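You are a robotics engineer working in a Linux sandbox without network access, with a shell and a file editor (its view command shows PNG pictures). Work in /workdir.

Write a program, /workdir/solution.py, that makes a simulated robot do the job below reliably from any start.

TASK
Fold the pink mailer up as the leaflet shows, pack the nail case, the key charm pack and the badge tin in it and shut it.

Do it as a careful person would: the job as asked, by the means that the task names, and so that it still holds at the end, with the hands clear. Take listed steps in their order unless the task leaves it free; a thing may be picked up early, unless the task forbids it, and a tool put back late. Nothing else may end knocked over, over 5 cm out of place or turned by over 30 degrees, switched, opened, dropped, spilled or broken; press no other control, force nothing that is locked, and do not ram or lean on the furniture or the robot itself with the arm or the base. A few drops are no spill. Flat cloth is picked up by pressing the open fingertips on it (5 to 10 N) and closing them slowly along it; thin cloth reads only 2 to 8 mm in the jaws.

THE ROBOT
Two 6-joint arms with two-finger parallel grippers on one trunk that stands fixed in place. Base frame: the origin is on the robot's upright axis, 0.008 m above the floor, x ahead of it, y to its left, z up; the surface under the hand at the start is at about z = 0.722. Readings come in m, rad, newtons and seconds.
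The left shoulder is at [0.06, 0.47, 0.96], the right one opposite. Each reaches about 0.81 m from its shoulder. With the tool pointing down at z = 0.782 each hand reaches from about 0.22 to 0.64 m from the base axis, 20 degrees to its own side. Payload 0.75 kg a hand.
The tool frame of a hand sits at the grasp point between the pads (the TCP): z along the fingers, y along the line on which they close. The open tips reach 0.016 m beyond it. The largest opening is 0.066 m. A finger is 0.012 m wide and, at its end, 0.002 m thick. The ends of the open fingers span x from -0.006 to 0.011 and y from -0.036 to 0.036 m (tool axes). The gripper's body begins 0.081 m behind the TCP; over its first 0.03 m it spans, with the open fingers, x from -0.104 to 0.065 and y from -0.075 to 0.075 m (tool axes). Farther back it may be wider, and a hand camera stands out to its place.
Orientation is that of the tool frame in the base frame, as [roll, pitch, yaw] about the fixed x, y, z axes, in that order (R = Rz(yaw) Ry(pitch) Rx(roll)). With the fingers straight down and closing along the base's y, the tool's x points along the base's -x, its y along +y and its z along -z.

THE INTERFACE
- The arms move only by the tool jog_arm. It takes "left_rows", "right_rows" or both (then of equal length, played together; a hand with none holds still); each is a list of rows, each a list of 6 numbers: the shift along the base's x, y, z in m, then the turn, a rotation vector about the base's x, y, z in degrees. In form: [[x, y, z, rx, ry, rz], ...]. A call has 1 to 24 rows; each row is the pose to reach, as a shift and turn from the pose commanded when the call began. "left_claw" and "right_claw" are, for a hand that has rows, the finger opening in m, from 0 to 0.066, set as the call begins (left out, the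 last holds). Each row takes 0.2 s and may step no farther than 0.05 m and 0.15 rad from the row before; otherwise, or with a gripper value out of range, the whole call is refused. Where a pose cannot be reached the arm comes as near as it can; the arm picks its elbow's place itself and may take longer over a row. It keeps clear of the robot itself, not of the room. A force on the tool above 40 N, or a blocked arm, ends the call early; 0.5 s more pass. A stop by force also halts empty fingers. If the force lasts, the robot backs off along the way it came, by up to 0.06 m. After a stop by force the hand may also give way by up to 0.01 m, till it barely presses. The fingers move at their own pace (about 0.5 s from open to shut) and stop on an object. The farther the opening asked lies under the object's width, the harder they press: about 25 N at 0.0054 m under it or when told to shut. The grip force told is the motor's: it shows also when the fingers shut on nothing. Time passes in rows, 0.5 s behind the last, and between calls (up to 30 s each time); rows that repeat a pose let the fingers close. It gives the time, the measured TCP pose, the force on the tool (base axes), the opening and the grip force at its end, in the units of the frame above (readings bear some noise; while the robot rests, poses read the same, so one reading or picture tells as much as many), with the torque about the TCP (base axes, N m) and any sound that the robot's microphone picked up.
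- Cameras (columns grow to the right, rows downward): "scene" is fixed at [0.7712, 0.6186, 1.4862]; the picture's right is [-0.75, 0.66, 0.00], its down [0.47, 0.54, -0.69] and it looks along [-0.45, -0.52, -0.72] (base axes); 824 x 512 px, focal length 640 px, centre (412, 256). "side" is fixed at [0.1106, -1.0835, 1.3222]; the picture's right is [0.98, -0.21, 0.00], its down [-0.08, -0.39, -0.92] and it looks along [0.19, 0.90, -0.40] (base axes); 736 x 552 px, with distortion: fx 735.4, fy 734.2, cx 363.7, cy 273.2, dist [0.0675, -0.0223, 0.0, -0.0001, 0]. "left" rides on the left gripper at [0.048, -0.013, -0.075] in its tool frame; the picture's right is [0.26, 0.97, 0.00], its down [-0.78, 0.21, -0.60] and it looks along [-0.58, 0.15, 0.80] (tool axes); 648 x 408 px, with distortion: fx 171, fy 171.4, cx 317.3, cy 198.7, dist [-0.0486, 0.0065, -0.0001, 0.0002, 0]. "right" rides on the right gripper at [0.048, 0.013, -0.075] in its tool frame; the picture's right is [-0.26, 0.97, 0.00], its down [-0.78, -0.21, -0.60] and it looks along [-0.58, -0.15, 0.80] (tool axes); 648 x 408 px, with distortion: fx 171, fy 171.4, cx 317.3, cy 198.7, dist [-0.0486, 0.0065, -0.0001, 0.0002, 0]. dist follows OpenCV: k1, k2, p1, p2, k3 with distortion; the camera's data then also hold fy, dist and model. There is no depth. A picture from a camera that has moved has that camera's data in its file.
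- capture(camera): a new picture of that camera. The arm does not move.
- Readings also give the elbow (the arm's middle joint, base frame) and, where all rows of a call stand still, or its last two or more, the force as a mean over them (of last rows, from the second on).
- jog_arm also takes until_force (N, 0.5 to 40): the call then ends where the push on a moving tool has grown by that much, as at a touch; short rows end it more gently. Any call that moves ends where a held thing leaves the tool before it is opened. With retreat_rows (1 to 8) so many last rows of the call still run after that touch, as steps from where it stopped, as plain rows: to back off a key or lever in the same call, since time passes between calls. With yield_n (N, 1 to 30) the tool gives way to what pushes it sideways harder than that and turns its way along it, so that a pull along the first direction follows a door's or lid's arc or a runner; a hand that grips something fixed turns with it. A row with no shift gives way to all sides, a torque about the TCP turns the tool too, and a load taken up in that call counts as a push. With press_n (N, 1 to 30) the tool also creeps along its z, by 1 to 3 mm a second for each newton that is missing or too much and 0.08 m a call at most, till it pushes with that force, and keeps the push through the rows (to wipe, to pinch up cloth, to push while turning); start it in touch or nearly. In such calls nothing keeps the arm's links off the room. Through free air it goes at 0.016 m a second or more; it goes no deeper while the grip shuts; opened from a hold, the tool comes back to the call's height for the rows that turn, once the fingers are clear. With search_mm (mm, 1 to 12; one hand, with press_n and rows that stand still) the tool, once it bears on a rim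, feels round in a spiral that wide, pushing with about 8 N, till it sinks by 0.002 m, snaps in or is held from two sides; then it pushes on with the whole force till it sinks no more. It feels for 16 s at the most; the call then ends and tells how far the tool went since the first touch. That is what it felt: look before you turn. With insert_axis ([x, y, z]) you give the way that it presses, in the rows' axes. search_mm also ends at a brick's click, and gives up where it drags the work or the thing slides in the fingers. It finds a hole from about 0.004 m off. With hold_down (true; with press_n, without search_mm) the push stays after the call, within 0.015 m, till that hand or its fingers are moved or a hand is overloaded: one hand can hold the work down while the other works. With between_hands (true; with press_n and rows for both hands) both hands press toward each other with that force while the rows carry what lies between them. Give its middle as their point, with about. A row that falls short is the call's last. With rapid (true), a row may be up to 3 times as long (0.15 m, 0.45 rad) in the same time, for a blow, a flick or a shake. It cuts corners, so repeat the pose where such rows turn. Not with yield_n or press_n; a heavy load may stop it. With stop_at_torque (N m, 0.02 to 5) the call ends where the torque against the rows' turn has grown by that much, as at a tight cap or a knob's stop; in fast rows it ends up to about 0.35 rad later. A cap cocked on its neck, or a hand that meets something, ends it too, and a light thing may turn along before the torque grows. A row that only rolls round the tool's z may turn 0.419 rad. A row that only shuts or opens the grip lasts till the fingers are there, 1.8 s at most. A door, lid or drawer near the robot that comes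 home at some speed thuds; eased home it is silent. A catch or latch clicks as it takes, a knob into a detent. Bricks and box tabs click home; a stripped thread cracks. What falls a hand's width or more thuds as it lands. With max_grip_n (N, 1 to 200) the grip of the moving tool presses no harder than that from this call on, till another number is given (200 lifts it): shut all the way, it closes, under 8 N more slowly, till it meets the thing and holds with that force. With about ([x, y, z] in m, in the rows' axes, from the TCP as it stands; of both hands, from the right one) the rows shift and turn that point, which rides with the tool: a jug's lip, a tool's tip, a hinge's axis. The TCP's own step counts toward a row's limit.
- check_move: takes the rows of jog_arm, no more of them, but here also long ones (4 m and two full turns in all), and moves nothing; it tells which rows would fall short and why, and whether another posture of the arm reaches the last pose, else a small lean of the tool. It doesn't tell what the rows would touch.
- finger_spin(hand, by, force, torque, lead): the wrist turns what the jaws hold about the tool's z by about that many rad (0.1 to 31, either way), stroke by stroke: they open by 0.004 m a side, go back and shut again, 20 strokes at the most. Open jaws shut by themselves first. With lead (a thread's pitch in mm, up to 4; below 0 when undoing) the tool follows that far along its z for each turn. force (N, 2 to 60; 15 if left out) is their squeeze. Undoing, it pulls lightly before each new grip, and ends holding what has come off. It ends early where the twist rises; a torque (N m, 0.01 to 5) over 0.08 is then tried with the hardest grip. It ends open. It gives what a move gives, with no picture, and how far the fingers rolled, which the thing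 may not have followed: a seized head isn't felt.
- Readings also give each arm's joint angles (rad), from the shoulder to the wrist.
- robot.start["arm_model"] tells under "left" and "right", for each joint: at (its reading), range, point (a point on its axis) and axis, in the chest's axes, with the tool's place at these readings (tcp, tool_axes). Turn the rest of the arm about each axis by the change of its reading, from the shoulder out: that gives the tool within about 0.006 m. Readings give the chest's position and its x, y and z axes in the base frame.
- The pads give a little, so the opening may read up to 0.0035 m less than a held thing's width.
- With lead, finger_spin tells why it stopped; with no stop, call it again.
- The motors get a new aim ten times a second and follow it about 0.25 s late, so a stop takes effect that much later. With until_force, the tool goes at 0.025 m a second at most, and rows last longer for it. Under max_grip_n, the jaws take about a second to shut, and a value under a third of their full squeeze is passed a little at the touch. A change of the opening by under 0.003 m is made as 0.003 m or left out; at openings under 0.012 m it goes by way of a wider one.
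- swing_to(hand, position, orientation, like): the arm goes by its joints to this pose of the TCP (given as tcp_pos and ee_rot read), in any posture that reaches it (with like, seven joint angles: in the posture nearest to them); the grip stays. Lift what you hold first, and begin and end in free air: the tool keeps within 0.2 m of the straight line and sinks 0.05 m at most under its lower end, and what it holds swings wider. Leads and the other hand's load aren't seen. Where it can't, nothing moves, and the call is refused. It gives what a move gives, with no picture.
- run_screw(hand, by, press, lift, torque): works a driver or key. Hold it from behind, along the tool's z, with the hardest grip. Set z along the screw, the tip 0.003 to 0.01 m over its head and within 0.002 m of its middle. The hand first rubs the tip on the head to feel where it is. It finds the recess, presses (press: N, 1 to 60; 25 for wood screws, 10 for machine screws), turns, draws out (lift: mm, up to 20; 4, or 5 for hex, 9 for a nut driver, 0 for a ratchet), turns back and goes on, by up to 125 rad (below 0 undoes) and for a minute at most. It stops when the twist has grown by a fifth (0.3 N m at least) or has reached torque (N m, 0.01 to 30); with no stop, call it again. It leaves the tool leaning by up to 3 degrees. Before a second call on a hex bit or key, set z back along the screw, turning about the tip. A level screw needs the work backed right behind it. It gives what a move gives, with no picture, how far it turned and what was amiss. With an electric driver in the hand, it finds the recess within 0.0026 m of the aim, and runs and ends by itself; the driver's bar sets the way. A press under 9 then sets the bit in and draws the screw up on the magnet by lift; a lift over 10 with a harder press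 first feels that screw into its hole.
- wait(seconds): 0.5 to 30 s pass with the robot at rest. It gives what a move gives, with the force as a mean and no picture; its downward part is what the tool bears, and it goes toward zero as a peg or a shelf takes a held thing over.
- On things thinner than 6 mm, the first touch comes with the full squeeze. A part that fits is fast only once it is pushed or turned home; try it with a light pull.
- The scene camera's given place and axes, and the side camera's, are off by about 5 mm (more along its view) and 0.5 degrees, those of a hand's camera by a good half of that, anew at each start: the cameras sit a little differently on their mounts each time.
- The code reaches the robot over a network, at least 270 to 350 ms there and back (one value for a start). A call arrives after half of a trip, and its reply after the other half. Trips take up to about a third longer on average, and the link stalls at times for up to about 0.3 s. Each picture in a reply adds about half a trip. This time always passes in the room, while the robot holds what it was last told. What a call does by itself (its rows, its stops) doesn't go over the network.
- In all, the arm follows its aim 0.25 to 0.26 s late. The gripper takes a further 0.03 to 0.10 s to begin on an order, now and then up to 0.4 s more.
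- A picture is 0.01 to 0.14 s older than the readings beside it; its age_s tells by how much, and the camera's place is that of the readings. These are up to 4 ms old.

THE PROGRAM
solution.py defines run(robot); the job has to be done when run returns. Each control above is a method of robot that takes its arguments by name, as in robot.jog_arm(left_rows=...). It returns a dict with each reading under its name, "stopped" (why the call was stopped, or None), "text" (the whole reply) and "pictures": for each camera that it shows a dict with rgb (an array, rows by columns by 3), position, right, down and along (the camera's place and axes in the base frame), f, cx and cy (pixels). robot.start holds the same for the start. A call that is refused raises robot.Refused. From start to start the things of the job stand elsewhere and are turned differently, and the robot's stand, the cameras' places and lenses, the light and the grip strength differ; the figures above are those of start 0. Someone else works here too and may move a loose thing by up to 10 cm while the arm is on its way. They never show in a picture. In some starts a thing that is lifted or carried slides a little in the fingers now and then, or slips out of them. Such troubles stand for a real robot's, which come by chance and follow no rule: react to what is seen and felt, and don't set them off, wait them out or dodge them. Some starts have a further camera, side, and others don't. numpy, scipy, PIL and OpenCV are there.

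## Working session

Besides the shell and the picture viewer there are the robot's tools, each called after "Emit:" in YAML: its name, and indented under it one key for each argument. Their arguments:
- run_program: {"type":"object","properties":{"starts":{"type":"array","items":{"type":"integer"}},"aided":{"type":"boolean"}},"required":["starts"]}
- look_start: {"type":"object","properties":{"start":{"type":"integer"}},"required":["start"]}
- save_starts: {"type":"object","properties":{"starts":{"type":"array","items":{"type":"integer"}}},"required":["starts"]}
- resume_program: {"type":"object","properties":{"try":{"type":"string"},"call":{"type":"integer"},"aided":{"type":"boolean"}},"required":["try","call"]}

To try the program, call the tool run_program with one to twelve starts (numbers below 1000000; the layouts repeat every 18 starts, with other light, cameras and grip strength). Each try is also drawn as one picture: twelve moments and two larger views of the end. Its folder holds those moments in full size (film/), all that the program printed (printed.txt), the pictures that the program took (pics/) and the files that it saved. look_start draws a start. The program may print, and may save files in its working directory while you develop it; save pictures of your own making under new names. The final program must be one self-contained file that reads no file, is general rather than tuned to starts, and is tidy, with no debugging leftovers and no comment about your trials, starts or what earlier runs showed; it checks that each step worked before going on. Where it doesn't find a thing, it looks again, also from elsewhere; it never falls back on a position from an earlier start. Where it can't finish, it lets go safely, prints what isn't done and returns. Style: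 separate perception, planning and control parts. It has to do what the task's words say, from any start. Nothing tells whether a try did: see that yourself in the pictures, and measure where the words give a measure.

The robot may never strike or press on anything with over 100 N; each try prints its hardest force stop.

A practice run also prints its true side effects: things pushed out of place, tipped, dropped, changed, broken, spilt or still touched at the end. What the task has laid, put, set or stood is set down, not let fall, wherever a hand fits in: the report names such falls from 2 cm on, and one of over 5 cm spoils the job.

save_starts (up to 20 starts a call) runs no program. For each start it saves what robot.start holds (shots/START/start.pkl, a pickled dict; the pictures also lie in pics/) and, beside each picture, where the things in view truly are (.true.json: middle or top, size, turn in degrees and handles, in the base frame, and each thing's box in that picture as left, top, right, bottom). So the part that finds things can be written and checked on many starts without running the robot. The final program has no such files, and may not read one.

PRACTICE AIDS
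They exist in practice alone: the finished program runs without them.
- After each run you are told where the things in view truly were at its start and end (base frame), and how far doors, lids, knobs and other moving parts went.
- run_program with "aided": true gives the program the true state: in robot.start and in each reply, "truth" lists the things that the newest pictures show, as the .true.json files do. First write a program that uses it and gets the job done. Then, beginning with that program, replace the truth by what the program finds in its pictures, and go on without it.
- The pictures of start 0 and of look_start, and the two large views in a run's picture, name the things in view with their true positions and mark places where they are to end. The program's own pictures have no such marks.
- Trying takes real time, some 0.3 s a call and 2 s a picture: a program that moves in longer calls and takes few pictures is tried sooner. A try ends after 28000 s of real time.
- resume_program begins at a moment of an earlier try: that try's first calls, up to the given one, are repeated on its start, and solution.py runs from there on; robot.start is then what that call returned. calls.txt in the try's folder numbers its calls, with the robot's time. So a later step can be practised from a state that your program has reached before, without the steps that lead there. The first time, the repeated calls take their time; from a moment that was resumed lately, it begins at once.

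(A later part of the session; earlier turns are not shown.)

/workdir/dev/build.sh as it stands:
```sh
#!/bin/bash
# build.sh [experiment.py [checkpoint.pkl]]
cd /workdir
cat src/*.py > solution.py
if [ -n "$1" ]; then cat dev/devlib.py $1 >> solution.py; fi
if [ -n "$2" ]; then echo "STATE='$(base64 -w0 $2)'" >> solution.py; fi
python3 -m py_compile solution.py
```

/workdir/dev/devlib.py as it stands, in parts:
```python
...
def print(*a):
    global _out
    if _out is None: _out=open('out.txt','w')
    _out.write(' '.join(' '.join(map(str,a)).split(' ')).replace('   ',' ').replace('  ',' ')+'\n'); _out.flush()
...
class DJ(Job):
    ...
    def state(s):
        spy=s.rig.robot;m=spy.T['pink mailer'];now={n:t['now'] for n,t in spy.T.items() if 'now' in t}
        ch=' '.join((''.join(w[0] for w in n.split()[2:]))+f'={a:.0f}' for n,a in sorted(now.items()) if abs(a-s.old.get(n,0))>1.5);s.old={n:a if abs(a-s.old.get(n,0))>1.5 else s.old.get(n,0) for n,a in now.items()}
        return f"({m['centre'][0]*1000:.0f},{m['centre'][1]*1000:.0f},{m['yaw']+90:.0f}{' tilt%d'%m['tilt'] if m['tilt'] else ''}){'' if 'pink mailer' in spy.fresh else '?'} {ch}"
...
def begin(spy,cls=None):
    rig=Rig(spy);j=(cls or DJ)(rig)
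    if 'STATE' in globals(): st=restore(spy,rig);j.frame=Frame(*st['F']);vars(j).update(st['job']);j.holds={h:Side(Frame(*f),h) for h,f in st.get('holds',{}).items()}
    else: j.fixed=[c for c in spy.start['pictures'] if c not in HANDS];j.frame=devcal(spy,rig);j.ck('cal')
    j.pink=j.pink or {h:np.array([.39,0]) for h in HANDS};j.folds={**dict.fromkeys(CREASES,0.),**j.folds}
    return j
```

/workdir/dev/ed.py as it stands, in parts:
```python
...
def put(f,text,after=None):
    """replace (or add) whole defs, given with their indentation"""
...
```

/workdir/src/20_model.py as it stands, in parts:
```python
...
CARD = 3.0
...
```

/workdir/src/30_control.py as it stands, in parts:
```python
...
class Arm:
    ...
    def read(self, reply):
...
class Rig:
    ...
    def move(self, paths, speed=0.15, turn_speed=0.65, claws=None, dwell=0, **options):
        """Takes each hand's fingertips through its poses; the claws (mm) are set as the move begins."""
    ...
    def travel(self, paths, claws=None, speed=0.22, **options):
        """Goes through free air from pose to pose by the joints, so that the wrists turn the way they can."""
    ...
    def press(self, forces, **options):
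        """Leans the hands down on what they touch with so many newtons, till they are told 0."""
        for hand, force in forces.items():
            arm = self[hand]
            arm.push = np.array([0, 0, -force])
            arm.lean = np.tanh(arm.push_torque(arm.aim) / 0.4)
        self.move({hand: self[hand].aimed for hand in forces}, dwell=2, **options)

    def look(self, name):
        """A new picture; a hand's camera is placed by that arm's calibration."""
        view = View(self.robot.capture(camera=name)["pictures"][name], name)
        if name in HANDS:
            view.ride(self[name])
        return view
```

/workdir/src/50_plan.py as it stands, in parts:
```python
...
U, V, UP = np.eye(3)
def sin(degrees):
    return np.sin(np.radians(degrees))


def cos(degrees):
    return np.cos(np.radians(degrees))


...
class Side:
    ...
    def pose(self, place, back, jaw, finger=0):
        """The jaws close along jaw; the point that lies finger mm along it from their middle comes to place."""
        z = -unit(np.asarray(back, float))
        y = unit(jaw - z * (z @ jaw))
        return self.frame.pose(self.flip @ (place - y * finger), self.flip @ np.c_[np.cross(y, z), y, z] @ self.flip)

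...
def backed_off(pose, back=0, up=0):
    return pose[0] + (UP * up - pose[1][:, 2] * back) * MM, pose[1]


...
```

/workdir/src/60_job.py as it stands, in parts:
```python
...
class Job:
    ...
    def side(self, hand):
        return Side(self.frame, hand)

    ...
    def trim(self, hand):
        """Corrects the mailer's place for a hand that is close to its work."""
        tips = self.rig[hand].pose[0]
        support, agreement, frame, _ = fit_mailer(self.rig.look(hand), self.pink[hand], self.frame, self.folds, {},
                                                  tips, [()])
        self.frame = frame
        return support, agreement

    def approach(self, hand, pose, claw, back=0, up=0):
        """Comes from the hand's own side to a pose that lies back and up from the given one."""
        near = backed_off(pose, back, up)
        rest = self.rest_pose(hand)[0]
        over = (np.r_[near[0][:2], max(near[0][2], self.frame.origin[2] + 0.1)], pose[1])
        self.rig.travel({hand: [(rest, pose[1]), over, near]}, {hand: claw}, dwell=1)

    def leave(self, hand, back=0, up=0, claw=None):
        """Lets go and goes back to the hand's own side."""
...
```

```bash
cd /workdir; cat dev/devlib.py dev/e12.py dev/e11.py dev/sim.py dev/s1.py dev/pre.py dev/ed.py dev/o dev/tr.py dev/mont.py; ls runs
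```

```text
# ---------------- development aids ----------------
import pickle, os, traceback
np.set_printoptions(precision=1,suppress=True,linewidth=170)
_out=None
def print(*a):
    global _out
    if _out is None: _out=open('out.txt','w')
    _out.write(' '.join(' '.join(map(str,a)).split(' ')).replace('   ',' ').replace('  ',' ')+'\n'); _out.flush()
class Spy:
    def __init__(s,robot):
        s.robot=robot; s.start=robot.start; s.Refused=robot.Refused; s.log=[('start',{},robot.start)]; s.T={}; s.n=0; s.take(robot.start)
    def take(s,r):
        s.fresh={t['name']:t for t in r.get('truth',[])}; s.T.update(s.fresh)
    def __getattr__(s,k):
        def f(**kw):
            r=getattr(s.robot,k)(**kw); s.n+=1; s.log.append((k,kw,r)); s.take(r)
            extra=[l for l in r['text'].split('\n') if not l.startswith(('time_s','left_','right_','chest','left joints','right joints','stops so','taken'))]
            if extra: print('NOTE',s.n,extra)
            if k=='capture': cv2.imwrite(f"c{s.n:03d}_{kw['camera']}.png",r['pictures'][kw['camera']]['rgb'][...,::-1])
            return r
        return f
    def save(s): pickle.dump(s.log,open('log.pkl','wb'))
    def frame(s):
        m=s.T['pink mailer']; return Frame(np.r_[m['centre'][:2],m['foot_top_z'][0]],m['yaw']+90)
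    def angles(s):
        m=s.T.get('pink mailer',{})
        return f"{m.get('centre')} y{m.get('yaw',0)+90} t{m.get('tilt')} "+' '.join(''.join(w[0] for w in n.split()[2:])+('=' if n in s.fresh else '~')+f"{t['now']:.0f}" for n,t in sorted(s.T.items()) if 'now' in t and abs(t['now'])>0.5)
def checkpoint(spy,rig,tag,**k):
    st=dict(arms={h:dict(vars(a)) for h,a in rig.arms.items()},T=spy.T,n=spy.n,**k)
    pickle.dump(st,open(f'ck_{tag}.pkl','wb')); print('CHECKPOINT',tag,'call',spy.n)
def restore(spy,rig):
    import base64
    st=pickle.loads(base64.b64decode(STATE))
    for h in HANDS: vars(rig[h]).update(st['arms'][h])
    spy.T=st['T']; spy.n=st['n']
    return st
def run(robot):
    spy=Spy(robot)
    try: main(spy)
    except Exception: print(traceback.format_exc())
    finally: spy.save()
CAL=[((60,40,130),(0,0,0)),((130,110,100),(-35,-10,0)),((40,60,100),(-45,0,40)),((60,160,120),(0,20,70)),((60,30,120),(-20,-15,-50)),((80,200,90),(10,-10,30))]
def devcal(spy,rig):
    F=spy.frame()
    for h in HANDS: rig.anchor(h)
    park={h:(np.array([0.33,SIDE[h]*0.36,0.98]),DOWN) for h in HANDS}
    rig.move(park,0.22)
    fits=[];mounts={}
    for h,s in SIDE.items():
        for (u,v,z),(a,b,c) in CAL:
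            try: rig.move({h:(F.origin+np.array([u,v*s,z])*MM,rx(a*s)@ry(b)@rz(c*s)@DOWN)},0.22,dwell=2)
            except Trouble as e: print(e); continue
            view=rig.look(h); m=fit_mount(view,rig[h].width); mounts[h]=max(m,mounts.get(h,m),key=lambda e:e[2]); H,n=fit_camera_to_blank(view,F); fits.append((view,H))
        rig.move({h:park[h]},0.22)
    x,F2,err=solve_calibration(fits,mounts,F)
    for h,c in zip(HANDS,x): rig[h].offset,rig[h].mount=c
    print('cal',err,[(m[0][:3]*1000,m[2]) for m in mounts.values()],x[:,1,:3].ravel()*1000)
    return F2
class DJ(Job):
    """job with truth for places; logs at marks"""
    quiet=('pry ','load');cams=('scene',);old={}
    def state(s):
        spy=s.rig.robot;m=spy.T['pink mailer'];now={n:t['now'] for n,t in spy.T.items() if 'now' in t}
        ch=' '.join((''.join(w[0] for w in n.split()[2:]))+f'={a:.0f}' for n,a in sorted(now.items()) if abs(a-s.old.get(n,0))>1.5);s.old={n:a if abs(a-s.old.get(n,0))>1.5 else s.old.get(n,0) for n,a in now.items()}
        return f"({m['centre'][0]*1000:.0f},{m['centre'][1]*1000:.0f},{m['yaw']+90:.0f}{' tilt%d'%m['tilt'] if m['tilt'] else ''}){'' if 'pink mailer' in spy.fresh else '?'} {ch}"
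    def mark(s,l):
        spy=s.rig.robot
        if l.startswith(s.quiet):
            s.trail=getattr(s,'trail','')+f"{l[4:].replace(' ','')}:{max(b.squeeze*(20<b.width<50) for b in s.rig.arms.values()):.1f} ";return
        if getattr(s,'trail',''): print('  ',s.trail);s.trail=''
        for c in s.cams:
            if c in HANDS or c in s.fixed: spy.capture(camera=c)
        print(spy.n,l,f"t{s.rig.reply['time_s']:.0f}",s.state(),'|',*[f"{h[0]} w{a.width:.0f} q{a.squeeze:.0f} F{np.int32(a.force)} e{np.int32(np.round((a.pose[0]-a.aimed[0])*1000))}" for h,a in s.rig.arms.items() if np.linalg.norm(s.frame.local(a.pose[0]))<265])
    def seen(s,tag,r):
        spy=s.rig.robot;T=truefolds(spy.fresh);F=spy.frame();return f"{spy.n} {tag} {r and np.round(r,2).tolist()} d{(s.frame.origin-F.origin)*1000} {s.frame.heading-F.heading:.1f} "+' '.join(f"{''.join(w[0] for w in n.split())}:{s.folds[n]:.0f}/{a:.0f}" for n,a in T.items() if abs(s.folds[n]-a)>4)
    def survey(s,*a,**k):
        r=Job.survey(s,*a,**k);print(s.seen('survey',r),s.state());return r
    def trim(s,*a,**k):
        r=Job.trim(s,*a,**k);print(s.seen('trim',r));return r
    def ck(s,tag): checkpoint(s.rig.robot,s.rig,tag,F=(s.frame.origin,s.frame.heading),job={k:v for k,v in vars(s).items() if k in('folds','fixed','pink','old')},holds={h:(a.frame.origin,a.frame.heading) for h,a in s.holds.items()})
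def truefolds(T):
    return {n[12:].replace('lid wing','wing').replace('wall top','top').replace(' wall','').replace(' flap',''):t['now'] for n,t in T.items() if 'now' in t}
def begin(spy,cls=None):
    rig=Rig(spy);j=(cls or DJ)(rig)
    if 'STATE' in globals(): st=restore(spy,rig);j.frame=Frame(*st['F']);vars(j).update(st['job']);j.holds={h:Side(Frame(*f),h) for h,f in st.get('holds',{}).items()}
    else: j.fixed=[c for c in spy.start['pictures'] if c not in HANDS];j.frame=devcal(spy,rig);j.ck('cal')
    j.pink=j.pink or {h:np.array([.39,0]) for h in HANDS};j.folds={**dict.fromkeys(CREASES,0.),**j.folds}
    return j
def main(spy):
    j=begin(spy); j.survey('left',{'back':(40,100)})
    j.raise_front_wall(); j.ck('front')
    j.fold_ears('right'); j.ck('ears')
    j.curl_side('right'); j.ck('curl')
    j.lock_side('right'); j.ck('lock')
def main(spy):
    j=begin(spy); j.frame=Frame((.389,.005,.7366),-6.3);rig=j.rig;arm=rig['left'];h='left'
    j.hold_down("right", -12, 10, lean=30, width=36)
    first=True
    for lean,tilt,press,settle,load in ((0,12,3,0,3),(18,12,3,0,3.5),(0,12,0,1,2),(18,12,0,1,2),(0,18,2,1,3),(18,18,2,1,3)):
        back=leaning(lean,-tilt)
        def touch(r,z,w): return j.side(h).pose(np.array([-59-r,45,z+5*sin(lean)]),back,U,-w/2)
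        if first: j.approach(h,touch(66,0,40),40,up=18);first=False
        rig.move({h:touch(66,18,40)},claws={h:40},dwell=2)
        n,ag,j.frame,_=fit_mailer(rig.look(h),np.array([.39,0]),j.frame,{'back':80},{},arm.pose[0],((),))
        out=[]
        def log(t):
            p=j.side(h).place(arm.pose,-arm.width/2);out.append(f"{t}({p[0]+122:.1f},{p[2]-5*sin(lean):.1f} q{arm.squeeze} a{spy.T['pink mailer front wall']['now']})")
        rig.move({h:touch(66,5,40)},.05);rig.move({h:touch(66,-1,40)},.02);log('T')
        if press: rig.press({h:press});log('P')
        if settle: arm.push=np.zeros(3);arm.lean=np.zeros(6)
        for w in (32,27,22,17,13):
            rig.claw(h,w);log('C')
            if arm.squeeze>load: break
        rig.look(h)
        arm.push=np.zeros(3);r=66-(40-w)/2
        for z in (1.5,4,6.5,9): rig.move({h:touch(r,z,w)},.02);log('L')
        print(lean,tilt,press,settle,load,n,j.frame.origin*1000,*out)
        rig.move({h:touch(72,10,w)},.05)
    j.leave(h,up=30);j.leave('right',back=70)
# own rough surrogate (measured geometry) for choreography / collision checks
exec(open('/workdir/dev/pre.py').read())
import mujoco
from scipy.spatial import ConvexHull
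SAG[:]=0;FRICTION[:]=0;FRICTION_BY_LOAD[:]=0
TZ=.725
def box(x,y,z): return [(a,b,c) for a in x for b in y for c in z]
class Sim:
    class Refused(Exception): pass
    def __init__(s,at=(.38,0,0),rest={},mu_f=1.3,mu_c=.5,kk=.9,items=[]):
        s.mesh={};J=lambda v:' '.join(f'{x:.6g}' for x in np.ravel(v))
        def geom(name,pts,extra):
            s.mesh[name]=np.array(pts,float)*MM;return f'<geom name="{name}" type="mesh" mesh="{name}" {extra}/>'
        def panel(n,pp):
            par,pt,ax,out=PANELS[n]
            g=geom(n,[(u-pt[0],v-pt[1],z) for u,v in out for z in(-1.5,1.5)],f'density="170" friction="{mu_c}"')
            j=f'<joint name="{n}" axis="{ax[0]} {ax[1]} 0" range="-1 3.1" damping="0.002" armature="2e-5"/>' if par else '<freejoint/>'
            pos=f'pos="{J(np.r_[np.subtract(pt,pp),0]*MM)}"' if par else f'pos="{at[0]} {at[1]} {TZ+.0015}" euler="0 0 {np.radians(at[2])}"'
            return f'<body name="{n}" {pos}>{j}{g}'+''.join(panel(c,pt) for c in PANELS if PANELS[c][0]==n)+'</body>'
        def arm(h):
            b=2 if h=='left' else 4;e=f'contype="{b}" conaffinity="{7-b}" mass="0.08" condim="4" friction="{mu_f} .01"'
            def link(i,pos,ax): return f'<body pos="{J(pos)}" gravcomp="1"><joint name="{h}{i}" axis="{ax}" damping="{STIFFNESS[i]*.08}" armature=".03"/><inertial pos="0 0 0" mass=".1" diaginertia="1e-3 1e-3 1e-3"/>'
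            x=link(0,shoulder(h),'0 0 1')+link(1,[0]*3,'0 1 0')+link(2,(UPPER_ARM[0],0,.3),'0 1 0')+geom(h+' forearm',box((-22,22),(-25,25),(0,300)),e)+link(3,[0]*3,'0 0 1')+link(4,(0,0,.3),'0 1 0')+link(5,(0,0,WRIST_TO_TCP),'0 0 1')
            c=-13*SIDE[h]
            for n,p in dict(rail=box((-25,25),(-75,75),(-81,-105)),cam=box((45,65),(c-12,c+12),(-72,-100))+box((25,),(c,),(-90,)),bracket=box((-104,),(-22,22),(-98,))+box((-114,),(-22,22),(-120,))+box((-70,-25),(-22,22),(-118,-138)),motor=box((-27,27),(-35,35),(-105,-215))).items(): x+=geom(f'{h} {n}',p,e)
            for k,g in enumerate((1,-1)):
                x+=f'<body gravcomp="1"><joint name="{h}f{k}" type="slide" axis="0 {g} 0" range="0 .033" damping="150" armature=".3"/>'+geom(f'{h} finger{k}',box((-2,8.7),(0,2*g),(16,))+box((-25,29),(5*g,28*g),(-45,)),e)+geom(f'{h} root{k}',box((-22,22),(5*g,28*g),(-45,))+box((-22,22),(5*g,42*g),(-81,)),e)+'</body>'
            return x+'</body>'*6
        w=panel('base',0)+arm('left')+arm('right')+geom('platform',box((-100,150),(-600,600),(780,833)),'')
        for k,(p,sz) in enumerate(items): w+=f'<body pos="{J(p)}"><freejoint/>'+geom(f'item{k}',box(*[(-a/2,a/2) for a in sz]),'mass=".04"')+'</body>'
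        act=''.join(f'<position joint="{h}{i}" kp="{STIFFNESS[i]}"/>' for h in HANDS for i in range(6))+''.join(f'<position joint="{h}f0" kp="18000" forcerange="-50 50"/>' for h in HANDS)
        xml=f'<mujoco><compiler angle="radian"/><option timestep="0.001" integrator="implicitfast" cone="elliptic" impratio="10" noslip_iterations="3"><flag multiccd="enable"/></option><default><geom solref=".003 1" solimp=".95 .97 .001"/></default><asset>'+''.join(f'<mesh name="{n}" vertex="{J(p)}"/>' for n,p in s.mesh.items())+f'</asset><worldbody><geom name="table" type="plane" size="2 2 1" pos="0 0 {TZ}" friction="{mu_c}"/>{w}</worldbody><equality>'+''.join(f'<joint joint1="{h}f0" joint2="{h}f1" solref=".003 1"/>' for h in HANDS)+''.join(f'<joint joint1="{h} {n}" polycoef="1.5708 0 0 0 0" active="false" solref=".003 1"/>' for h in HANDS for n in('outer','top','inner'))+f'</equality><actuator>{act}</actuator></mujoco>'
        s.m=m=mujoco.MjModel.from_xml_string(xml);s.d=d=mujoco.MjData(m)
        s.names=list(PANELS)[1:];s.adr=np.array([m.joint(n).qposadr[0] for n in s.names])
        for n in s.names:
            o=np.array(PANELS[n][3])@np.abs(PANELS[n][2]);m.joint(n).stiffness[0]=kk*np.ptp(o)*MM
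            m.qpos_spring[m.joint(n).qposadr]=d.joint(n).qpos[:]=np.radians(rest.get(n,0))
        s.cmd={}
        for k,h in enumerate(HANDS):
            s.cmd[h]=(np.array([.33,SIDE[h]*.33,.98]),DOWN);d.ctrl[6*k:6*k+6]=q=inverse(h,*s.cmd[h]);d.ctrl[12+k]=.033
            for i in range(6): d.joint(f'{h}{i}').qpos[0]=q[i]
            for i in range(2): d.joint(f'{h}f{i}').qpos[0]=.033
        s.hits={};s.shots=[];s.n=0;s.step();s.start=s.reply()
    def step(s):
        m,d=s.m,s.d;mujoco.mj_step(m,d,20);a=d.qpos[s.adr];r=m.qpos_spring[s.adr]
        m.qpos_spring[s.adr]=np.minimum(np.maximum(r+(a-r)*.02/300,.55*(a-.14)),a+.52)
        for k,h in enumerate(HANDS):
            if all(abs(d.joint(f'{h} {n}').qpos[0]-1.57)<t for n,t in(('outer',.12),('top',.6),('inner',.6))) and d.joint(h+' top').qpos[0]+d.joint(h+' inner').qpos[0]>3.08: d.eq_active[2+3*k:5+3*k]=1
        f=np.zeros(6)
        for i,(g1,g2) in enumerate(zip(d.contact.geom1,d.contact.geom2)):
            if max(m.geom_contype[g1],m.geom_contype[g2])>1:
                mujoco.mj_contactForce(m,d,i,f);k=(g1,g2);s.hits[k]=max(s.hits.get(k,0),f[0])
    def reply(s):
        r=dict(stopped=None,text='',time_s=s.d.time)
        for k,h in enumerate(HANDS):
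            q=np.array([s.d.joint(f'{h}{i}').qpos[0] for i in range(6)]);p,R=forward(h,q)
            r.update({h+'_joint angles':np.insert(q,2,0),h+'_tcp_pos':p,h+'_ee_rot':Rotation.from_matrix(R).as_euler('xyz'),h+'_grip_width':2*s.d.joint(h+'f0').qpos[0],h+'_finger_force':abs(s.d.actuator_force[12+k])/2.2,h+'_ft_force':-np.linalg.lstsq(jacobian(h,q).T,s.d.actuator_force[6*k:6*k+6],rcond=None)[0][:3]})
        return r
    def jog_arm(s,**kw):
        s.n+=1;c0=dict(s.cmd);d=s.d
        for k,h in enumerate(HANDS):
            if h+'_claw' in kw: d.ctrl[12+k]=kw[h+'_claw']/2 if kw[h+'_claw']>0 else -.003
            if h+'_rows' in kw and 'max_grip_n' in kw: g=2*min(25,kw['max_grip_n']);s.m.actuator_forcerange[12+k]=(-g,g)
        for i in range(len(kw.get('left_rows') or kw['right_rows'])):
            a=d.ctrl.copy();b=a.copy()
            for k,h in enumerate(HANDS):
                if h+'_rows' in kw:
                    row=np.array(kw[h+'_rows'][i]);s.cmd[h]=(c0[h][0]+row[:3],exp_rot(np.radians(row[3:]))@c0[h][1]);b[6*k:6*k+6]=inverse(h,*s.cmd[h],np.sign(a[6*k+4]))
            for t in range(1,11): d.ctrl[:]=a+(b-a)*t/10;s.step()
        return s.wait(.6)
    def swing_to(s,hand,position,orientation,like=None):
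        k=HANDS.index(hand);a=s.d.ctrl.copy();b=a.copy();s.cmd[hand]=(np.array(position),Rotation.from_euler('xyz',orientation).as_matrix())
        b[6*k:6*k+6]=inverse(hand,*s.cmd[hand],np.sign(like[5] if like else a[6*k+4]))
        for t in range(1,101): s.d.ctrl[:]=a+(b-a)*t/100;s.step()
        return s.wait(.6)
    def wait(s,seconds):
        for _ in range(int(seconds*50)): s.step()
        return s.reply()
    def frame(s):
        b=s.d.body('base');return Frame(np.r_[b.xpos[:2],TZ],np.degrees(np.arctan2(b.xmat[3],b.xmat[0])))
    def folds(s): return dict(zip(s.names,np.degrees(s.d.qpos[s.adr])))
    def say(s,tag='',shot=False):
        F=s.frame();ab=lambda n:''.join(w[0] for w in n.split()) if ' ' in n else n
        nm=lambda g:s.m.geom(g).name.replace('left ','L').replace('right ','R').replace('finger','f')
        print(f'{tag} t{s.d.time:.0f} ({F.origin[0]*1000:.0f},{F.origin[1]*1000:.0f},{F.heading:.0f}) tilt{np.degrees(np.arccos(min(1,s.d.body("base").xmat[8]))):.0f}',*[f'{ab(n)}={a:.0f}' for n,a in s.folds().items() if abs(a-getattr(s,'old',{}).get(n,0))>1.5],'|',*[f'{nm(a)}/{nm(b)}:{f:.0f}' for (a,b),f in s.hits.items() if f>.2]);s.hits={};s.old=s.folds()
        if shot: s.shot(tag)
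    def shot(s,tag,views=((-90,12),(180,35))):
        for az,el in views:
            R=(rz(az)@ry(-el))[:,[1,2,0]];c=s.frame().origin+[0,0,.08];im=np.full((250,320,3),235,np.uint8);Z=np.full((250,320),-9.);yy,xx=np.mgrid[:250,:320]
            for n,p in s.mesh.items():
                if n=='platform' and abs(az)>120: continue
                b=s.m.geom(n).bodyid[0];P=(p@s.d.xmat[b].reshape(3,3).T+s.d.xpos[b]-c)@R*[600,-600,1]+[160,140,0];H=ConvexHull(p)
                for t,e in zip(H.simplices,H.equations):
                    nn=e[:3]@s.d.xmat[b].reshape(3,3).T@R
                    if nn[2]<.02: continue
                    k=cv2.fillConvexPoly(np.zeros((250,320),np.uint8),np.int32(P[t,:2]*16),1,shift=4)>0;co=np.linalg.lstsq(np.c_[P[t,:2],[1]*3],P[t,2],rcond=None)[0];z=np.minimum(co[0]*xx+co[1]*yy+co[2],P[t,2].max());k&=z>Z;Z[k]=z[k]
                    col=np.array(((190,150,255),(150,190,255),(230,150,220))[list(PANELS).index(n)%3] if n in PANELS else (130,100,70) if 'left' in n else (70,120,70));im[k]=col*(.65+.35*nn@unit(np.array([.4,.7,.6])))
            cv2.putText(im,tag,(3,12),0,.45,(0,0,0));s.shots.append(im)
    def save(s): montage(s.shots,4,'/workdir/view/a.png')
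exec(open('/workdir/dev/sim.py').read())
class SJ(Job):
    show=();quiet=('pry ','load')
    def mark(s,l):
        if not l.startswith(s.quiet): s.rig.robot.say(l+''.join(f' e{h[0]}{np.int32((a.pose[0]-a.aimed[0])*1000)}' for h,a in s.rig.arms.items() if gap(a.pose,a.aimed)[0]>.003),l in s.show)
    def locate(s,*a,**k): s.frame=s.rig.robot.frame();s.folds=s.rig.robot.folds()
    trim=locate
    def survey(s,hand,*a,**k): s.rig.travel({hand:s.rest_pose(hand)},{hand:OPEN});s.locate()
_j=Arm.joints
def joints(s,p):
    r=_j(s,p)
    if r is None:
        q=inverse(s.hand,p[0]-p[1]@TIP,p[1],s.bent);joints.bad=None if q is None else np.degrees(q)
    return r
Arm.joints=joints;joints.bad=0
def go(sim,fn,show=()):
    j=SJ(Rig(sim));j.locate();j.show=show
    try: fn(j)
    except Trouble as e:
        import traceback;print('TROUBLE',e,joints.bad,[f'{f.name}:{f.lineno}' for f in traceback.extract_tb(e.__traceback__)][1:]);sim.say('end',1)
    if sim.shots: sim.save()
    return j
import sys,pickle,glob,json,time,numpy as np
exec(''.join(open(f).read() for f in sorted(glob.glob('/workdir/src/*.py'))))
np.set_printoptions(precision=1,suppress=True,linewidth=170)
sys.path.insert(0,'/workdir/dev')
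from mont import montage
def logviews(d,names=HANDS):
    log=pickle.load(open(d+'/log.pkl','rb'));last=log[0][2]
    for i,(k,kw,r) in enumerate(log):
        if k!='capture': last=r;continue
        h=kw['camera']
        if h in names:
            v=View(r['pictures'][h],h);v.n=i;v.truth=r.get('truth')
            if h in HANDS: a=Arm(h,last);v.ride(a);v.width=a.width
            yield v
def draw(v,F,folds,col=(0,255,255),im=None):
    im=v.rgb[...,::-1].copy() if im is None else im;r,t=stacked_frames(folds)
    for p in v.project(F.world(np.einsum('nij,nj->ni',r[RIM_PANELS],RIM_POINTS)+t[RIM_PANELS])):
        if np.isfinite(p).all() and 0<=p[0]<im.shape[1]-1 and 0<=p[1]<im.shape[0]-1: im[int(p[1]+.5),int(p[0]+.5)]=col
    return im
def calviews(d,st,names=HANDS):
    for v in logviews(d,names):
        if v.name in HANDS:
            a=st['arms'][v.name];v.place,v.axes=v.carried(a['offset'],a['mount']);p,R=forward(v.name,v.q+a['offset']);v.tip=p+R@TIP
        yield v
def short(folds,lim=1.5): return ' '.join((''.join(w[0] for w in n.split()) if ' ' in n else n)+f'={a:.0f}' for n,a in folds.items() if abs(a)>lim)
def sub(f,a,b,n=1):
    import glob
    f=(glob.glob(f'/workdir/src/{f}*')+[f])[0]
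    s=open(f).read(); assert a in s,(f,a); open(f,'w').write(s.replace(a,b) if n==0 else s.replace(a,b,n))
def put(f,text,after=None):
    """replace (or add) whole defs, given with their indentation"""
    import re,glob
    f=(glob.glob(f'/workdir/src/{f}*')+[f])[0]
    text=text.strip('\n')+'\n';ind=re.match(' *',text).group()
    s=open(f).read()
    def span(name):
        m=re.search(rf'^{ind}(def|class) {name}\b.*\n((({ind} .*)|)\n)*',s,re.M)
        return m and (m.start(),m.start()+len(m.group().rstrip('\n'))+1)
    for part in re.split(rf'^(?={ind}(?:def|class) )',text,flags=re.M)[1:]:
        name=re.match(r' *\w+ (\w+)',part).group(1);part=part.rstrip('\n')+'\n';sp=span(name);gap='\n' if ind else '\n\n'
        if sp: s=s[:sp[0]]+part+s[sp[1]:]
        else:
            e=span(after)[1] if after else len(s.rstrip('\n'))+1
            s=s[:e]+gap+part+s[e:]
        after=name
    open(f,'w').write(s)
def drop(f,*names):
    import re,glob
    f=(glob.glob(f'/workdir/src/{f}*')+[f])[0];s=open(f).read()
    for name in names:
        s,n=re.subn(rf'^( *)(def|class) {name}\b.*\n(((\1 .*)|)\n)*','',s,count=1,flags=re.M);assert n,name
    open(f,'w').write(s)
#!/bin/bash
cd /workdir; n=$(ls runs | tail -1 | cut -c1-3); for d in runs/${n}_*; do echo "== $d"; cat $d/out.txt | cut -c1-${1:-220}; done
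# tr.py rundir ck hand from to : tip places in the mailer frame
exec(open('/workdir/dev/pre.py').read())
d,ck,h,a,b=sys.argv[1:6];st=pickle.load(open(ck if '/' in ck else f'{d}/ck_{ck}.pkl','rb'));log=pickle.load(open(d+'/log.pkl','rb'));F=Frame(*st['F'])
n0=st['n'] if '/' in ck else 0
arm=Arm(h,log[0][2] if 'left_tcp_pos' in log[0][2] else [l[2] for l in log if 'left_tcp_pos' in l[2]][0]);arm.offset=st['arms'][h]['offset']
for i in range(int(a),int(b)+1):
    k,kw,r=log[i-n0]
    if k=='capture': continue
    arm.read(r);print(i,F.local(arm.pose[0]),arm.force,f'w{arm.width:.1f} q{arm.squeeze:.1f}',r[h+'_torque'])
import sys,glob,cv2,numpy as np
def montage(ims,cols,out,labels=None):
    h=max(i.shape[0] for i in ims);w=max(i.shape[1] for i in ims)
    M=np.zeros((h*((len(ims)+cols-1)//cols),w*cols,3),np.uint8)
    for k,i in enumerate(ims):
        y,x=k//cols*h,k%cols*w
        M[y:y+i.shape[0],x:x+i.shape[1]]=i
        if labels: cv2.putText(M,labels[k],(x+3,y+14),0,0.5,(0,255,255),1,cv2.LINE_AA)
    cv2.imwrite(out,M)
if __name__=='__main__':
    cols=int(sys.argv[1]);sc=float(sys.argv[2]);fs=sys.argv[3:]
    crop=None
    if ',' in fs[0]: crop=list(map(int,fs[0].split(',')));fs=fs[1:]
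    ims=[cv2.imread(f) for f in fs]
    if crop: ims=[i[crop[1]:crop[3],crop[0]:crop[2]] for i in ims]
    ims=[cv2.resize(i,None,fx=sc,fy=sc,interpolation=cv2.INTER_AREA if sc<1 else cv2.INTER_CUBIC) for i in ims]
    montage(ims,cols,'/workdir/view/a.png',[f.split('/')[-3][-9:]+' '+f.split('/')[-1][:-4] for f in fs])
002_start0
003_start3
003_start8
004_start6
005_start11
006_start1
006_start3
006_start9
007_start11
008_start11
009_start11
010_start11
011_start11
012_start11
013_start11
014_start23
014_start29
014_start4
014_start8
015_start29
016_start11
016_start8
017_start8
018_start8
019_start8
```

View /workdir/start0/pics/000_scene.png

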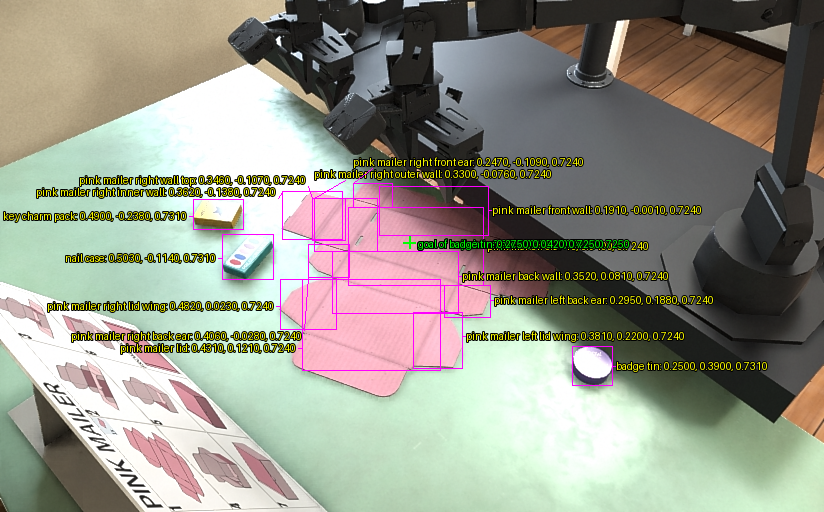

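```bash
cd /workdir; cat runs/018_start8/out.txt | cut -c1-420; echo; cat runs/019_start8/out.txt | cut -c1-300 | head -12; python3 dev/tr.py runs/019_start8 runs/016_start8/ck_back.pkl left 104 120
```

```text
0 12 3 0 3 103 [390.2 6. 737.6] T(-6.5,-0.3 q0.5 a0.1) P(-6.5,-0.3 q0.1 a0.1) C(-3.2,-0.1 q1.4 a0.1) C(-0.8,-0.1 q1.6 a0.1) C(0.2,-0.4 q2.2 a-0.0) C(1.1,-0.2 q2.3 a0.0) C(1.6,-0.2 q2.8 a-0.0) L(1.7,-0.2 q3.5 a0.0) L(1.6,-0.1 q2.4 a0.2) L(1.7,1.8 q2.2 a2.0) L(1.8,3.6 q2.5 a3.6)
18 12 3 0 3.5 35 [390.7 3.1 736.7] T(-3.5,0.7 q0.2 a0.9) P(-3.6,0.7 q0.0 a0.9) C(-1.4,0.8 q1.8 a0.9) C(0.2,0.7 q1.1 a0.6) C(0.5,0.8 q2.8 a0.5) C(1.3,0.7 q2.8 a0.4) C(1.9,0.7 q3.7 a0.3) L(2.1,0.6 q3.3 a0.2) L(2.2,0.5 q3.6 a0.2) L(2.2,1.1 q3.6 a0.8) L(2.0,4.4 q2.6 a4.0)
0 12 0 1 2 68 [392.7 4.1 736.9] T(-3.4,0.5 q0.9 a0.8) C(-0.2,0.8 q0.2 a0.7) C(0.4,1.6 q2.0 a0.8) C(1.7,2.0 q1.7 a1.0) C(2.9,2.5 q2.5 a0.9) L(2.9,2.5 q1.3 a0.9) L(2.7,2.7 q1.6 a0.9) L(6.5,6.7 q0.1 a0.9) L(7.3,8.9 q0.0 a0.9)
18 12 0 1 2 32 [394.3 -0. 735.9] T(-2.7,1.7 q1.0 a0.9) C(-0.2,1.6 q1.3 a0.5) C(0.5,2.1 q0.2 a0.6) C(1.5,2.3 q1.4 a0.7) C(2.7,2.6 q3.2 a0.7) L(2.9,1.5 q2.4 a0.0) L(2.9,1.2 q1.8 a0.0) L(2.5,2.4 q2.1 a0.8) L(4.0,6.9 q0.1 a1.2)
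0 18 2 1 3 84 [397.1 1. 737.6] T(-3.8,-0.2 q0.0 a1.2) P(-3.9,-0.1 q0.6 a1.2) C(-0.3,0.0 q0.0 a0.6) C(0.7,0.8 q1.9 a0.9) C(1.8,1.4 q1.5 a1.1) C(3.1,2.1 q3.0 a1.4) C(4.2,2.4 q3.1 a1.3) L(4.0,0.6 q2.7 a-0.0) L(4.2,1.2 q3.4 a0.9) L(5.7,4.4 q0.1 a1.2) L(10.2,7.2 q0.1 a1.2)
18 18 2 1 3 35 [400.2 -1.3 737.1] T(-2.0,0.5 q0.2 a1.2) P(-1.8,0.6 q0.1 a1.2) C(-0.4,0.9 q0.7 a0.9) C(0.4,1.5 q0.5 a1.2) C(1.7,2.1 q0.7 a1.4) C(2.8,2.8 q3.1 a1.5) L(2.7,0.3 q2.5 a1.3) L(2.6,0.3 q1.1 a1.4) L(2.6,2.0 q2.2 a2.6) L(6.1,8.3 q0.1 a0.8)

97 survey [213.0, 0.94] d[-8. -5.3 0.5] -1.2 (395,10,-5) bw=80 lbe=4 rbe=-9
103 trim [88.0, 0.98] d[-5.4 -4.3 -0.2] -1.2 
 :0.2 :2.0 0-10:2.6 2-10:2.3 5-10:2.0 8-11:0.1 13-14:0.1 19-17:0.1 27-20:0.1 36-20:0.0 47-20:0.1 58-20:0.1 69-20:0.1 80-20:0.0 
121 front pried t219 (396,5,-7) | l w30 q0 F[-9 11 3] e[-1 0 0] r w30 q0 F[ 8 9 17] e[ 0 -3 0]
125 front held t224 (396,5,-7) | l w0 q25 F[ 1 -2 3] e[-4 3 -8] r w30 q0 F[ 8 9 17] e[ 0 -3 0]
129 survey [245.0, 0.93] d[-6.9 -5. -0.2] -0.9 (396,6,-7) 
CHECKPOINT front call 129
NOTE 131 ["right hand out of reach, approached as far as the arm can: row 4 (row 4: the arm would meet the robot's body; short by 0.015 m and 0.0 rad)"]
Traceback (most recent call last):
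 File "solution.py", line 1056, in run
 try: main(spy)
  ~~~~^^^^^
104 [-103.1   59.    10.8] [-7.7 10.5  5.2] w53.8 q0.1 [0.27, 0.15, -0.02]
105 [-102.5   58.6    8.2] [-6.4 11.5 12.8] w54.2 q0.7 [0.43, 0.5, -0.01]
106 [-102.5   58.5    8.1] [ 1.1 -0.6 16.3] w53.4 q0.0 [0.52, 0.6, -0.21]
107 [-106.9   56.9    6.7] [-1.3 -1.8 13.8] w41.3 q0.1 [0.17, 0.29, -0.06]
108 [-108.6   56.4    5.7] [-2.3 -3.1 12.9] w30.0 q2.0 [0.43, 0.39, -0.05]
109 [-108.2   54.4    5.5] [-13.1  10.9  12.8] w30.4 q2.6 [0.25, 0.31, -0.09]
110 [-107.6   55.6    5.4] [-2.6 -4.1 -8.1] w30.4 q2.3 [-0.23, 0.03, 0.07]
111 [-107.7   57.2    6.1] [-4.6  0.1 -8.8] w30.0 q2.0 [-0.25, -0.08, 0.08]
112 [-101.1   58.5   11.7] [-0.8  0.6 -7.1] w29.6 q0.1 [0.01, 0.07, 0.0]
113 [-96.8  57.8  15.2] [-3.   2.8 -8.4] w29.6 q0.1 [-0.21, -0.19, -0.06]
114 [-93.   58.   20.1] [-3.1  3.2 -8.4] w29.6 q0.1 [-0.22, -0.19, 0.0]
115 [-87.7  57.9  24.2] [-3.8  3.1 -8.7] w29.6 q0.1 [-0.19, -0.21, -0.03]
116 [-83.8  57.9  30.7] [-1.   2.8 -8.1] w29.6 q0.0 [-0.07, 0.01, 0.04]
117 [-78.5  57.5  35.3] [-4.1  2.5 -7.3] w29.6 q0.1 [-0.21, -0.22, -0.04]
118 [-73.   57.6  40.6] [-3.3  2.5 -8.8] w29.6 q0.1 [-0.22, -0.23, -0.07]
119 [-65.6  57.3  44.1] [-9.4 11.8  2.6] w29.6 q0.1 [-0.26, -0.12, 0.09]
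120 [-58.   56.9  46.2] [-9.6 11.1  3. ] w29.6 q0.0 [-0.18, -0.22, -0.03]
```

```bash
cd /workdir; cat runs/016_start8/out.txt | cut -c1-260 | head -30; ls runs/016_start8 | tr '\n' ' '; python3 -c "
import json;t=json.load(open('/workdir/shots/8/pics/000_scene.true.json'));t=t if isinstance(t,list) else t.get('things',t)
for x in t[:5]: print(x)"
```

```text
cal [2.5 1.1 2.5 2.6 2.5 2.1 1.5 2.1 2.3 2.3 2.8 1. ] [(array([0.6, 1.9, 0.8]), 42), (array([ 3.9, 3.5, -6.9]), 42)] [ 1.1 2. 1. 4.1 3.3 -6.8]
CHECKPOINT cal call 29
 :0.0 :0.9 :0.9 :0.6 0 -10:2.9 3 -10:2.2 5 -10:1.9 8 -10:1.8 13 -11:2.1 17 -11:2.3 22 -11:1.7 28 -11:2.4 36 -11:3.8 44 -9:3.1 53 -7:2.6 61 -7:3.3 69 -5:1.0 70 -7:1.8 
61 ear pried t104 (322,9,2) lbe=32 | r w66 q0 F[ 1 -1 20] e[ 1 -2 0]
69 ear gripped t122 (322,9,2) lbe=40 | l w2 q33 F[-4 1 7] e[-2 -2 3] r w66 q0 F[ 1 1 19] e[ 1 -2 0]
71 back 65 t127 (322,9,2) bw=62 lbe=11 | l w2 q33 F[ 3 -5 3] e[-1 -2 1] r w66 q0 F[ 0 2 19] e[ 1 -2 0]
74 slid t132 (397,10,-5) lbe=16 | l w2 q33 F[-13 3 6] e[0 0 0] r w66 q0 F[-13 -9 9] e[-4 2 1]
82 back 110 t149 (397,10,-5 tilt1) bw=109 lbe=-2 | l w2 q32 F[ 7 1 -7] e[3 2 3] r w66 q0 F[ 4 2 19] e[ 2 -1 0]
84 back 162 t154 (395,10,-4) lbe=-34 rbe=-23 | l w4 q33 F[13 0 -4] e[11 6 7] r w66 q0 F[ 5 2 19] e[ 1 -1 -1]
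86 back 83 t161 (396,10,-5 tilt1) bw=82 lbe=5 rbe=-9 riw=2 row=-4 | l w2 q33 F[-16 6 8] e[ 0 1 -1] r w66 q0 F[ 5 1 19] e[ 1 -1 -1]
93 back done t178 (396,10,-5) bw=80 lbe=3 riw=0 row=0 |
CHECKPOINT back call 95
 :1.6 0 -4:2.2 2 -4:2.9 5 -3:2.5 7 -3:0.1 11 -6:0.1 15 -9:0.1 19 -12:0.1 25 -15:0.1 31 -18:0.1 38 -18:0.1 45 -18:0.0 53 -18:0.1 60 -18:0.1 69 -18:0.1 80 -18:0.1 
119 front pried t215 (397,7,-6) | l w29 q0 F[-9 12 2] e[-1 0 0] r w36 q0 F[ 6 8 18] e[0 0 0]
123 front held t220 (397,7,-6) | l w0 q26 F[ 1 -2 3] e[ -4 4 -10] r w36 q0 F[ 7 8 18] e[0 0 0]
CHECKPOINT front call 127
c005_left.png c007_left.png c009_left.png c011_left.png c013_left.png c015_left.png c018_right.png c020_right.png c022_right.png c024_right.png c026_right.png c028_right.png c030_side.png c031_scene.png c061_scene.png c062_side.png c063_scene.png c069_scene.png c071_scene.png c074_scene.png c082_scene.png c084_scene.png c086_scene.png c093_scene.png c094_side.png c095_scene.png c119_scene.png c123_scene.png c126_side.png c127_scene.png calls.txt ck_back.pkl ck_cal.pkl ck_front.pkl film film.png log.pkl out.txt pics printed.txt solution.py {'name': 'pink mailer', 'centre': [0.322, 0.01, 0.737], 'size': [0.196, 0.118, 0.003], 'yaw': -88.0, 'tilt': 0, 'foot_top_z': [0.736, 0.739], 'box': [447, 247, 553, 373]}
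{'name': 'nail case', 'centre': [0.356, -0.318, 0.744], 'size': [0.082, 0.044, 0.017], 'yaw': 114.0, 'tilt': 0, 'foot_top_z': [0.736, 0.753], 'box': [502, 132, 539, 171]}
{'name': 'pink mailer inside', 'top': [0.326, 0.01, 0.739], 'size': [0.152, 0.091], 'yaw': -88.0}
{'name': 'key charm pack', 'centre': [0.466, -0.349, 0.745], 'size': [0.048, 0.07, 0.018], 'yaw': 92.0, 'tilt': 0, 'foot_top_z': [0.736, 0.754], 'box': [439, 114, 484, 144]}
{'name': 'badge tin', 'centre': [0.431, 0.263, 0.745], 'size': [0.054, 0.054, 0.018], 'yaw': 9.0, 'tilt': 0, 'foot_top_z': [0.736, 0.754], 'box': [350, 422, 395, 469]}
```

```bash
cd /workdir; cat > /tmp/p.py <<'EOF'
exec(open('/workdir/dev/ed.py').read())
put('50','''
def lever(side, crease, outward, jaw, width, angle, dip=1.9, lean=0):
    """One fingertip on a crease and the other one dip mm lower, at the flap's cut edge; the hand turns with the flap."""
    turn = angle - np.degrees(dip / width)
    back = UP * cos(turn) - outward * sin(turn)
    along = outward * cos(turn) + UP * sin(turn)
    aside = abs(np.cross(outward, UP))
    place = np.r_[crease, CARD - 0.5] + outward + back * 5 * abs(sin(lean))
    sign = jaw @ outward
    return side.pose(place, back * cos(lean) + aside * sin(lean), along * sign, -sign * width / 2)
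''','backed_off')
EOF
python3 /tmp/p.py
cat > dev/e13.py <<'EOF'
def main(spy):
    j=begin(spy);rig=j.rig
    tests=[('left','front wall',(-59,50),-U,U,63,1.9,0,40,8),('left','left front ear',(-84,95),V,V,54.5,1.9,0,30,8),('left','left inner wall',(0,168.4),V,V,60.6,1.9,0,40,6),('left','left back ear',(84,95),V,V,54.5,1.9,-15,25,8),
      ('right','right front ear',(-84,95),V,V,54.5,1.2,0,30,8),('right','right inner wall',(0,168.4),V,V,60.6,2.6,0,40,8),('right','right back ear',(84,95),V,V,54.5,1.9,-20,25,6)]
    last=None
    for h,name,crease,outw,jaw,L,dip,lean,top,grip in tests:
        arm=rig[h];out=[];w0=min(66,L+5)
        if last and last!=h: j.leave(last,up=30)
        last=h
        P=lambda w,a:lever(j.side(h),crease,outw,jaw,w,a,dip,lean)
        def log(t): out.append(f"{t}(w{arm.width:.1f} q{arm.squeeze} e{np.round(j.side(h).place(arm.pose)-j.side(h).place(arm.aimed))} a{spy.T.get('pink mailer '+name,{}).get('now')}{'' if 'pink mailer '+name in spy.fresh else '?'})")
        try:
            rig.travel({h:[backed_off(P(w0,0),up=70),backed_off(P(w0,0),up=20)]},{h:w0},dwell=1);j.trim(h)
            rig.move({h:backed_off(P(w0,0),up=5)},.05);rig.move({h:P(w0,0)},.02);rig.press({h:15});log('P')
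            rig.move({h:P(L-1,0)},.005,claws={h:0},max_grip_n=grip,dwell=3);log('C')
            for a,b in((0,10),(10,top)): rig.move({h:[P(L-1,x) for x in np.linspace(a,b,4)[1:]]},turn_speed=.25);log('R')
            rig.look(h)
            rig.move({h:[P(L-1,x) for x in np.linspace(top,top*.4,4)[1:]]},turn_speed=.4);log('B')
        except Trouble as e: out.append(str(e))
        rig.press({h:0});rig.move({h:backed_off(arm.aimed,up=40)},.05,claws={h:66},max_grip_n=200);log('E')
        print(name,dip,lean,*out,j.state())
EOF
dev/build.sh dev/e13.py runs/016_start8/ck_cal.pkl
```

```text
(no output)
```

Emit:
resume_program:
  try: "016_start8"
  call: 29
  aided: true

```text
start 8: the program ran to its end; ended at 168 s after 64 calls; force stops 0; side effects: none; picture: runs/020_start8/film.png
truly, at the start (base frame, m): pink mailer middle [0.322, 0.01, 0.737], turned -88.0 degrees; nail case middle [0.356, -0.318, 0.744], turned 114.0 degrees; pink mailer inside top [0.326, 0.01, 0.739], turned -88.0 degrees; key charm pack middle [0.466, -0.349, 0.745], turned 92.0 degrees; badge tin middle [0.431, 0.263, 0.745], turned 9.0 degrees; pink mailer right inner wall middle [0.33, -0.189, 0.737], turned to 0.0 degrees (shut 90.0, open 0.0); pink mailer right wall top middle [0.328, -0.155, 0.737], turned to 0.0 degrees (shut 90.0, open 0.0); pink mailer right outer wall middle [0.327, -0.12, 0.737], turned to -0.0 degrees (shut 90.0, open 0.0); pink mailer front wall middle [0.232, 0.006, 0.737], turned to -0.0 degrees (shut 90.0, open 0.0); pink mailer right front ear middle [0.238, -0.115, 0.737], turned to -0.0 degrees (shut 90.0, open 0.0); pink mailer left front ear middle [0.228, 0.127, 0.737], turned to -0.0 degrees (shut 90.0, open 0.0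); pink mailer left outer wall middle [0.316, 0.14, 0.737], turned to -0.0 degrees (shut 90.0, open 0.0); pink mailer right back ear middle [0.416, -0.108, 0.737], turned to 0.0 degrees (shut 90.0, open 0.0); pink mailer left wall top middle [0.315, 0.175, 0.737], turned to 0.0 degrees (shut 90.0, open 0.0); pink mailer back wall middle [0.412, 0.014, 0.737], turned to -0.0 degrees (shut 90.0, open 0.0); pink mailer left back ear middle [0.406, 0.135, 0.737], turned to 0.0 degrees (shut 90.0, open 0.0)
truly, at the end (base frame, m): pink mailer middle [0.32, 0.001, 0.737], turned -88.0 degrees; nail case middle [0.356, -0.318, 0.744], turned 114.0 degrees; pink mailer inside top [0.324, 0.001, 0.739], turned -88.0 degrees; key charm pack middle [0.466, -0.349, 0.745], turned 92.0 degrees; badge tin middle [0.431, 0.263, 0.745], turned 9.0 degrees; pink mailer right back ear middle [0.413, -0.117, 0.741], turned to 7.6 degrees (shut 90.0, open 0.0); pink mailer right outer wall middle [0.325, -0.129, 0.737], turned to 0.0 degrees (shut 90.0, open 0.0); pink mailer right wall top middle [0.326, -0.164, 0.737], turned to -0.0 degrees (shut 90.0, open 0.0); pink mailer right lid wing middle [0.504, -0.103, 0.737], turned to 0.0 degrees (shut 90.0, open 0.0); pink mailer right inner wall middle [0.327, -0.197, 0.745], turned to 15.1 degrees (shut 90.0, open 0.0); pink mailer back wall middle [0.411, 0.004, 0.737], turned to -0.0 degrees (shut 90.0, open 0.0); pink mailer lid middle [0.5, 0.007, 0.737], turned to 0.0 degrees (shut 90.0, open 0.0); pink mailer right front ear middle [0.235, -0.123, 0.737], turned to 0.0 degrees (shut 90.0, open 0.0); pink mailer left inner wall middle [0.314, 0.199, 0.745], turned to 14.5 degrees (shut 90.0, open 0.0); pink mailer front wall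 middle [0.23, -0.002, 0.737], turned to 0.0 degrees (shut 90.0, open 0.0); pink mailer left wall top middle [0.315, 0.166, 0.737], turned to -0.7 degrees (shut 90.0, open 0.0)
truly, parts that move: pink mailer right inner wall turns from 90 (shut) to 0 (open) degrees: 0 at the start, 0 to 38.1 on the way, 15.1 at the end; pink mailer right wall top turns from 90 (shut) to 0 (open) degrees: 0 at the start, -0.3 to 1.5 on the way, -0 at the end; pink mailer right outer wall turns from 90 (shut) to 0 (open) degrees: -0 at the start, -0 to -0 on the way, 0 at the end; pink mailer front wall turns from 90 (shut) to 0 (open) degrees: -0 at the start, -0 to -0 on the way, 0 at the end; pink mailer right front ear turns from 90 (shut) to 0 (open) degrees: -0 at the start, -0 to -0 on the way, 0 at the end; pink mailer left front ear turns from 90 (shut) to 0 (open) degrees: -0 at the start, -0 to -0 on the way, 0 at the end; pink mailer left outer wall turns from 90 (shut) to 0 (open) degrees: -0 at the start, -0.1 to 0.1 on the way, 0.1 at the end; pink mailer right back ear turns from 90 (shut) to 0 (open) degrees: 0 at the start, 0 to 25.3 on the way, 7.6 at the end
```

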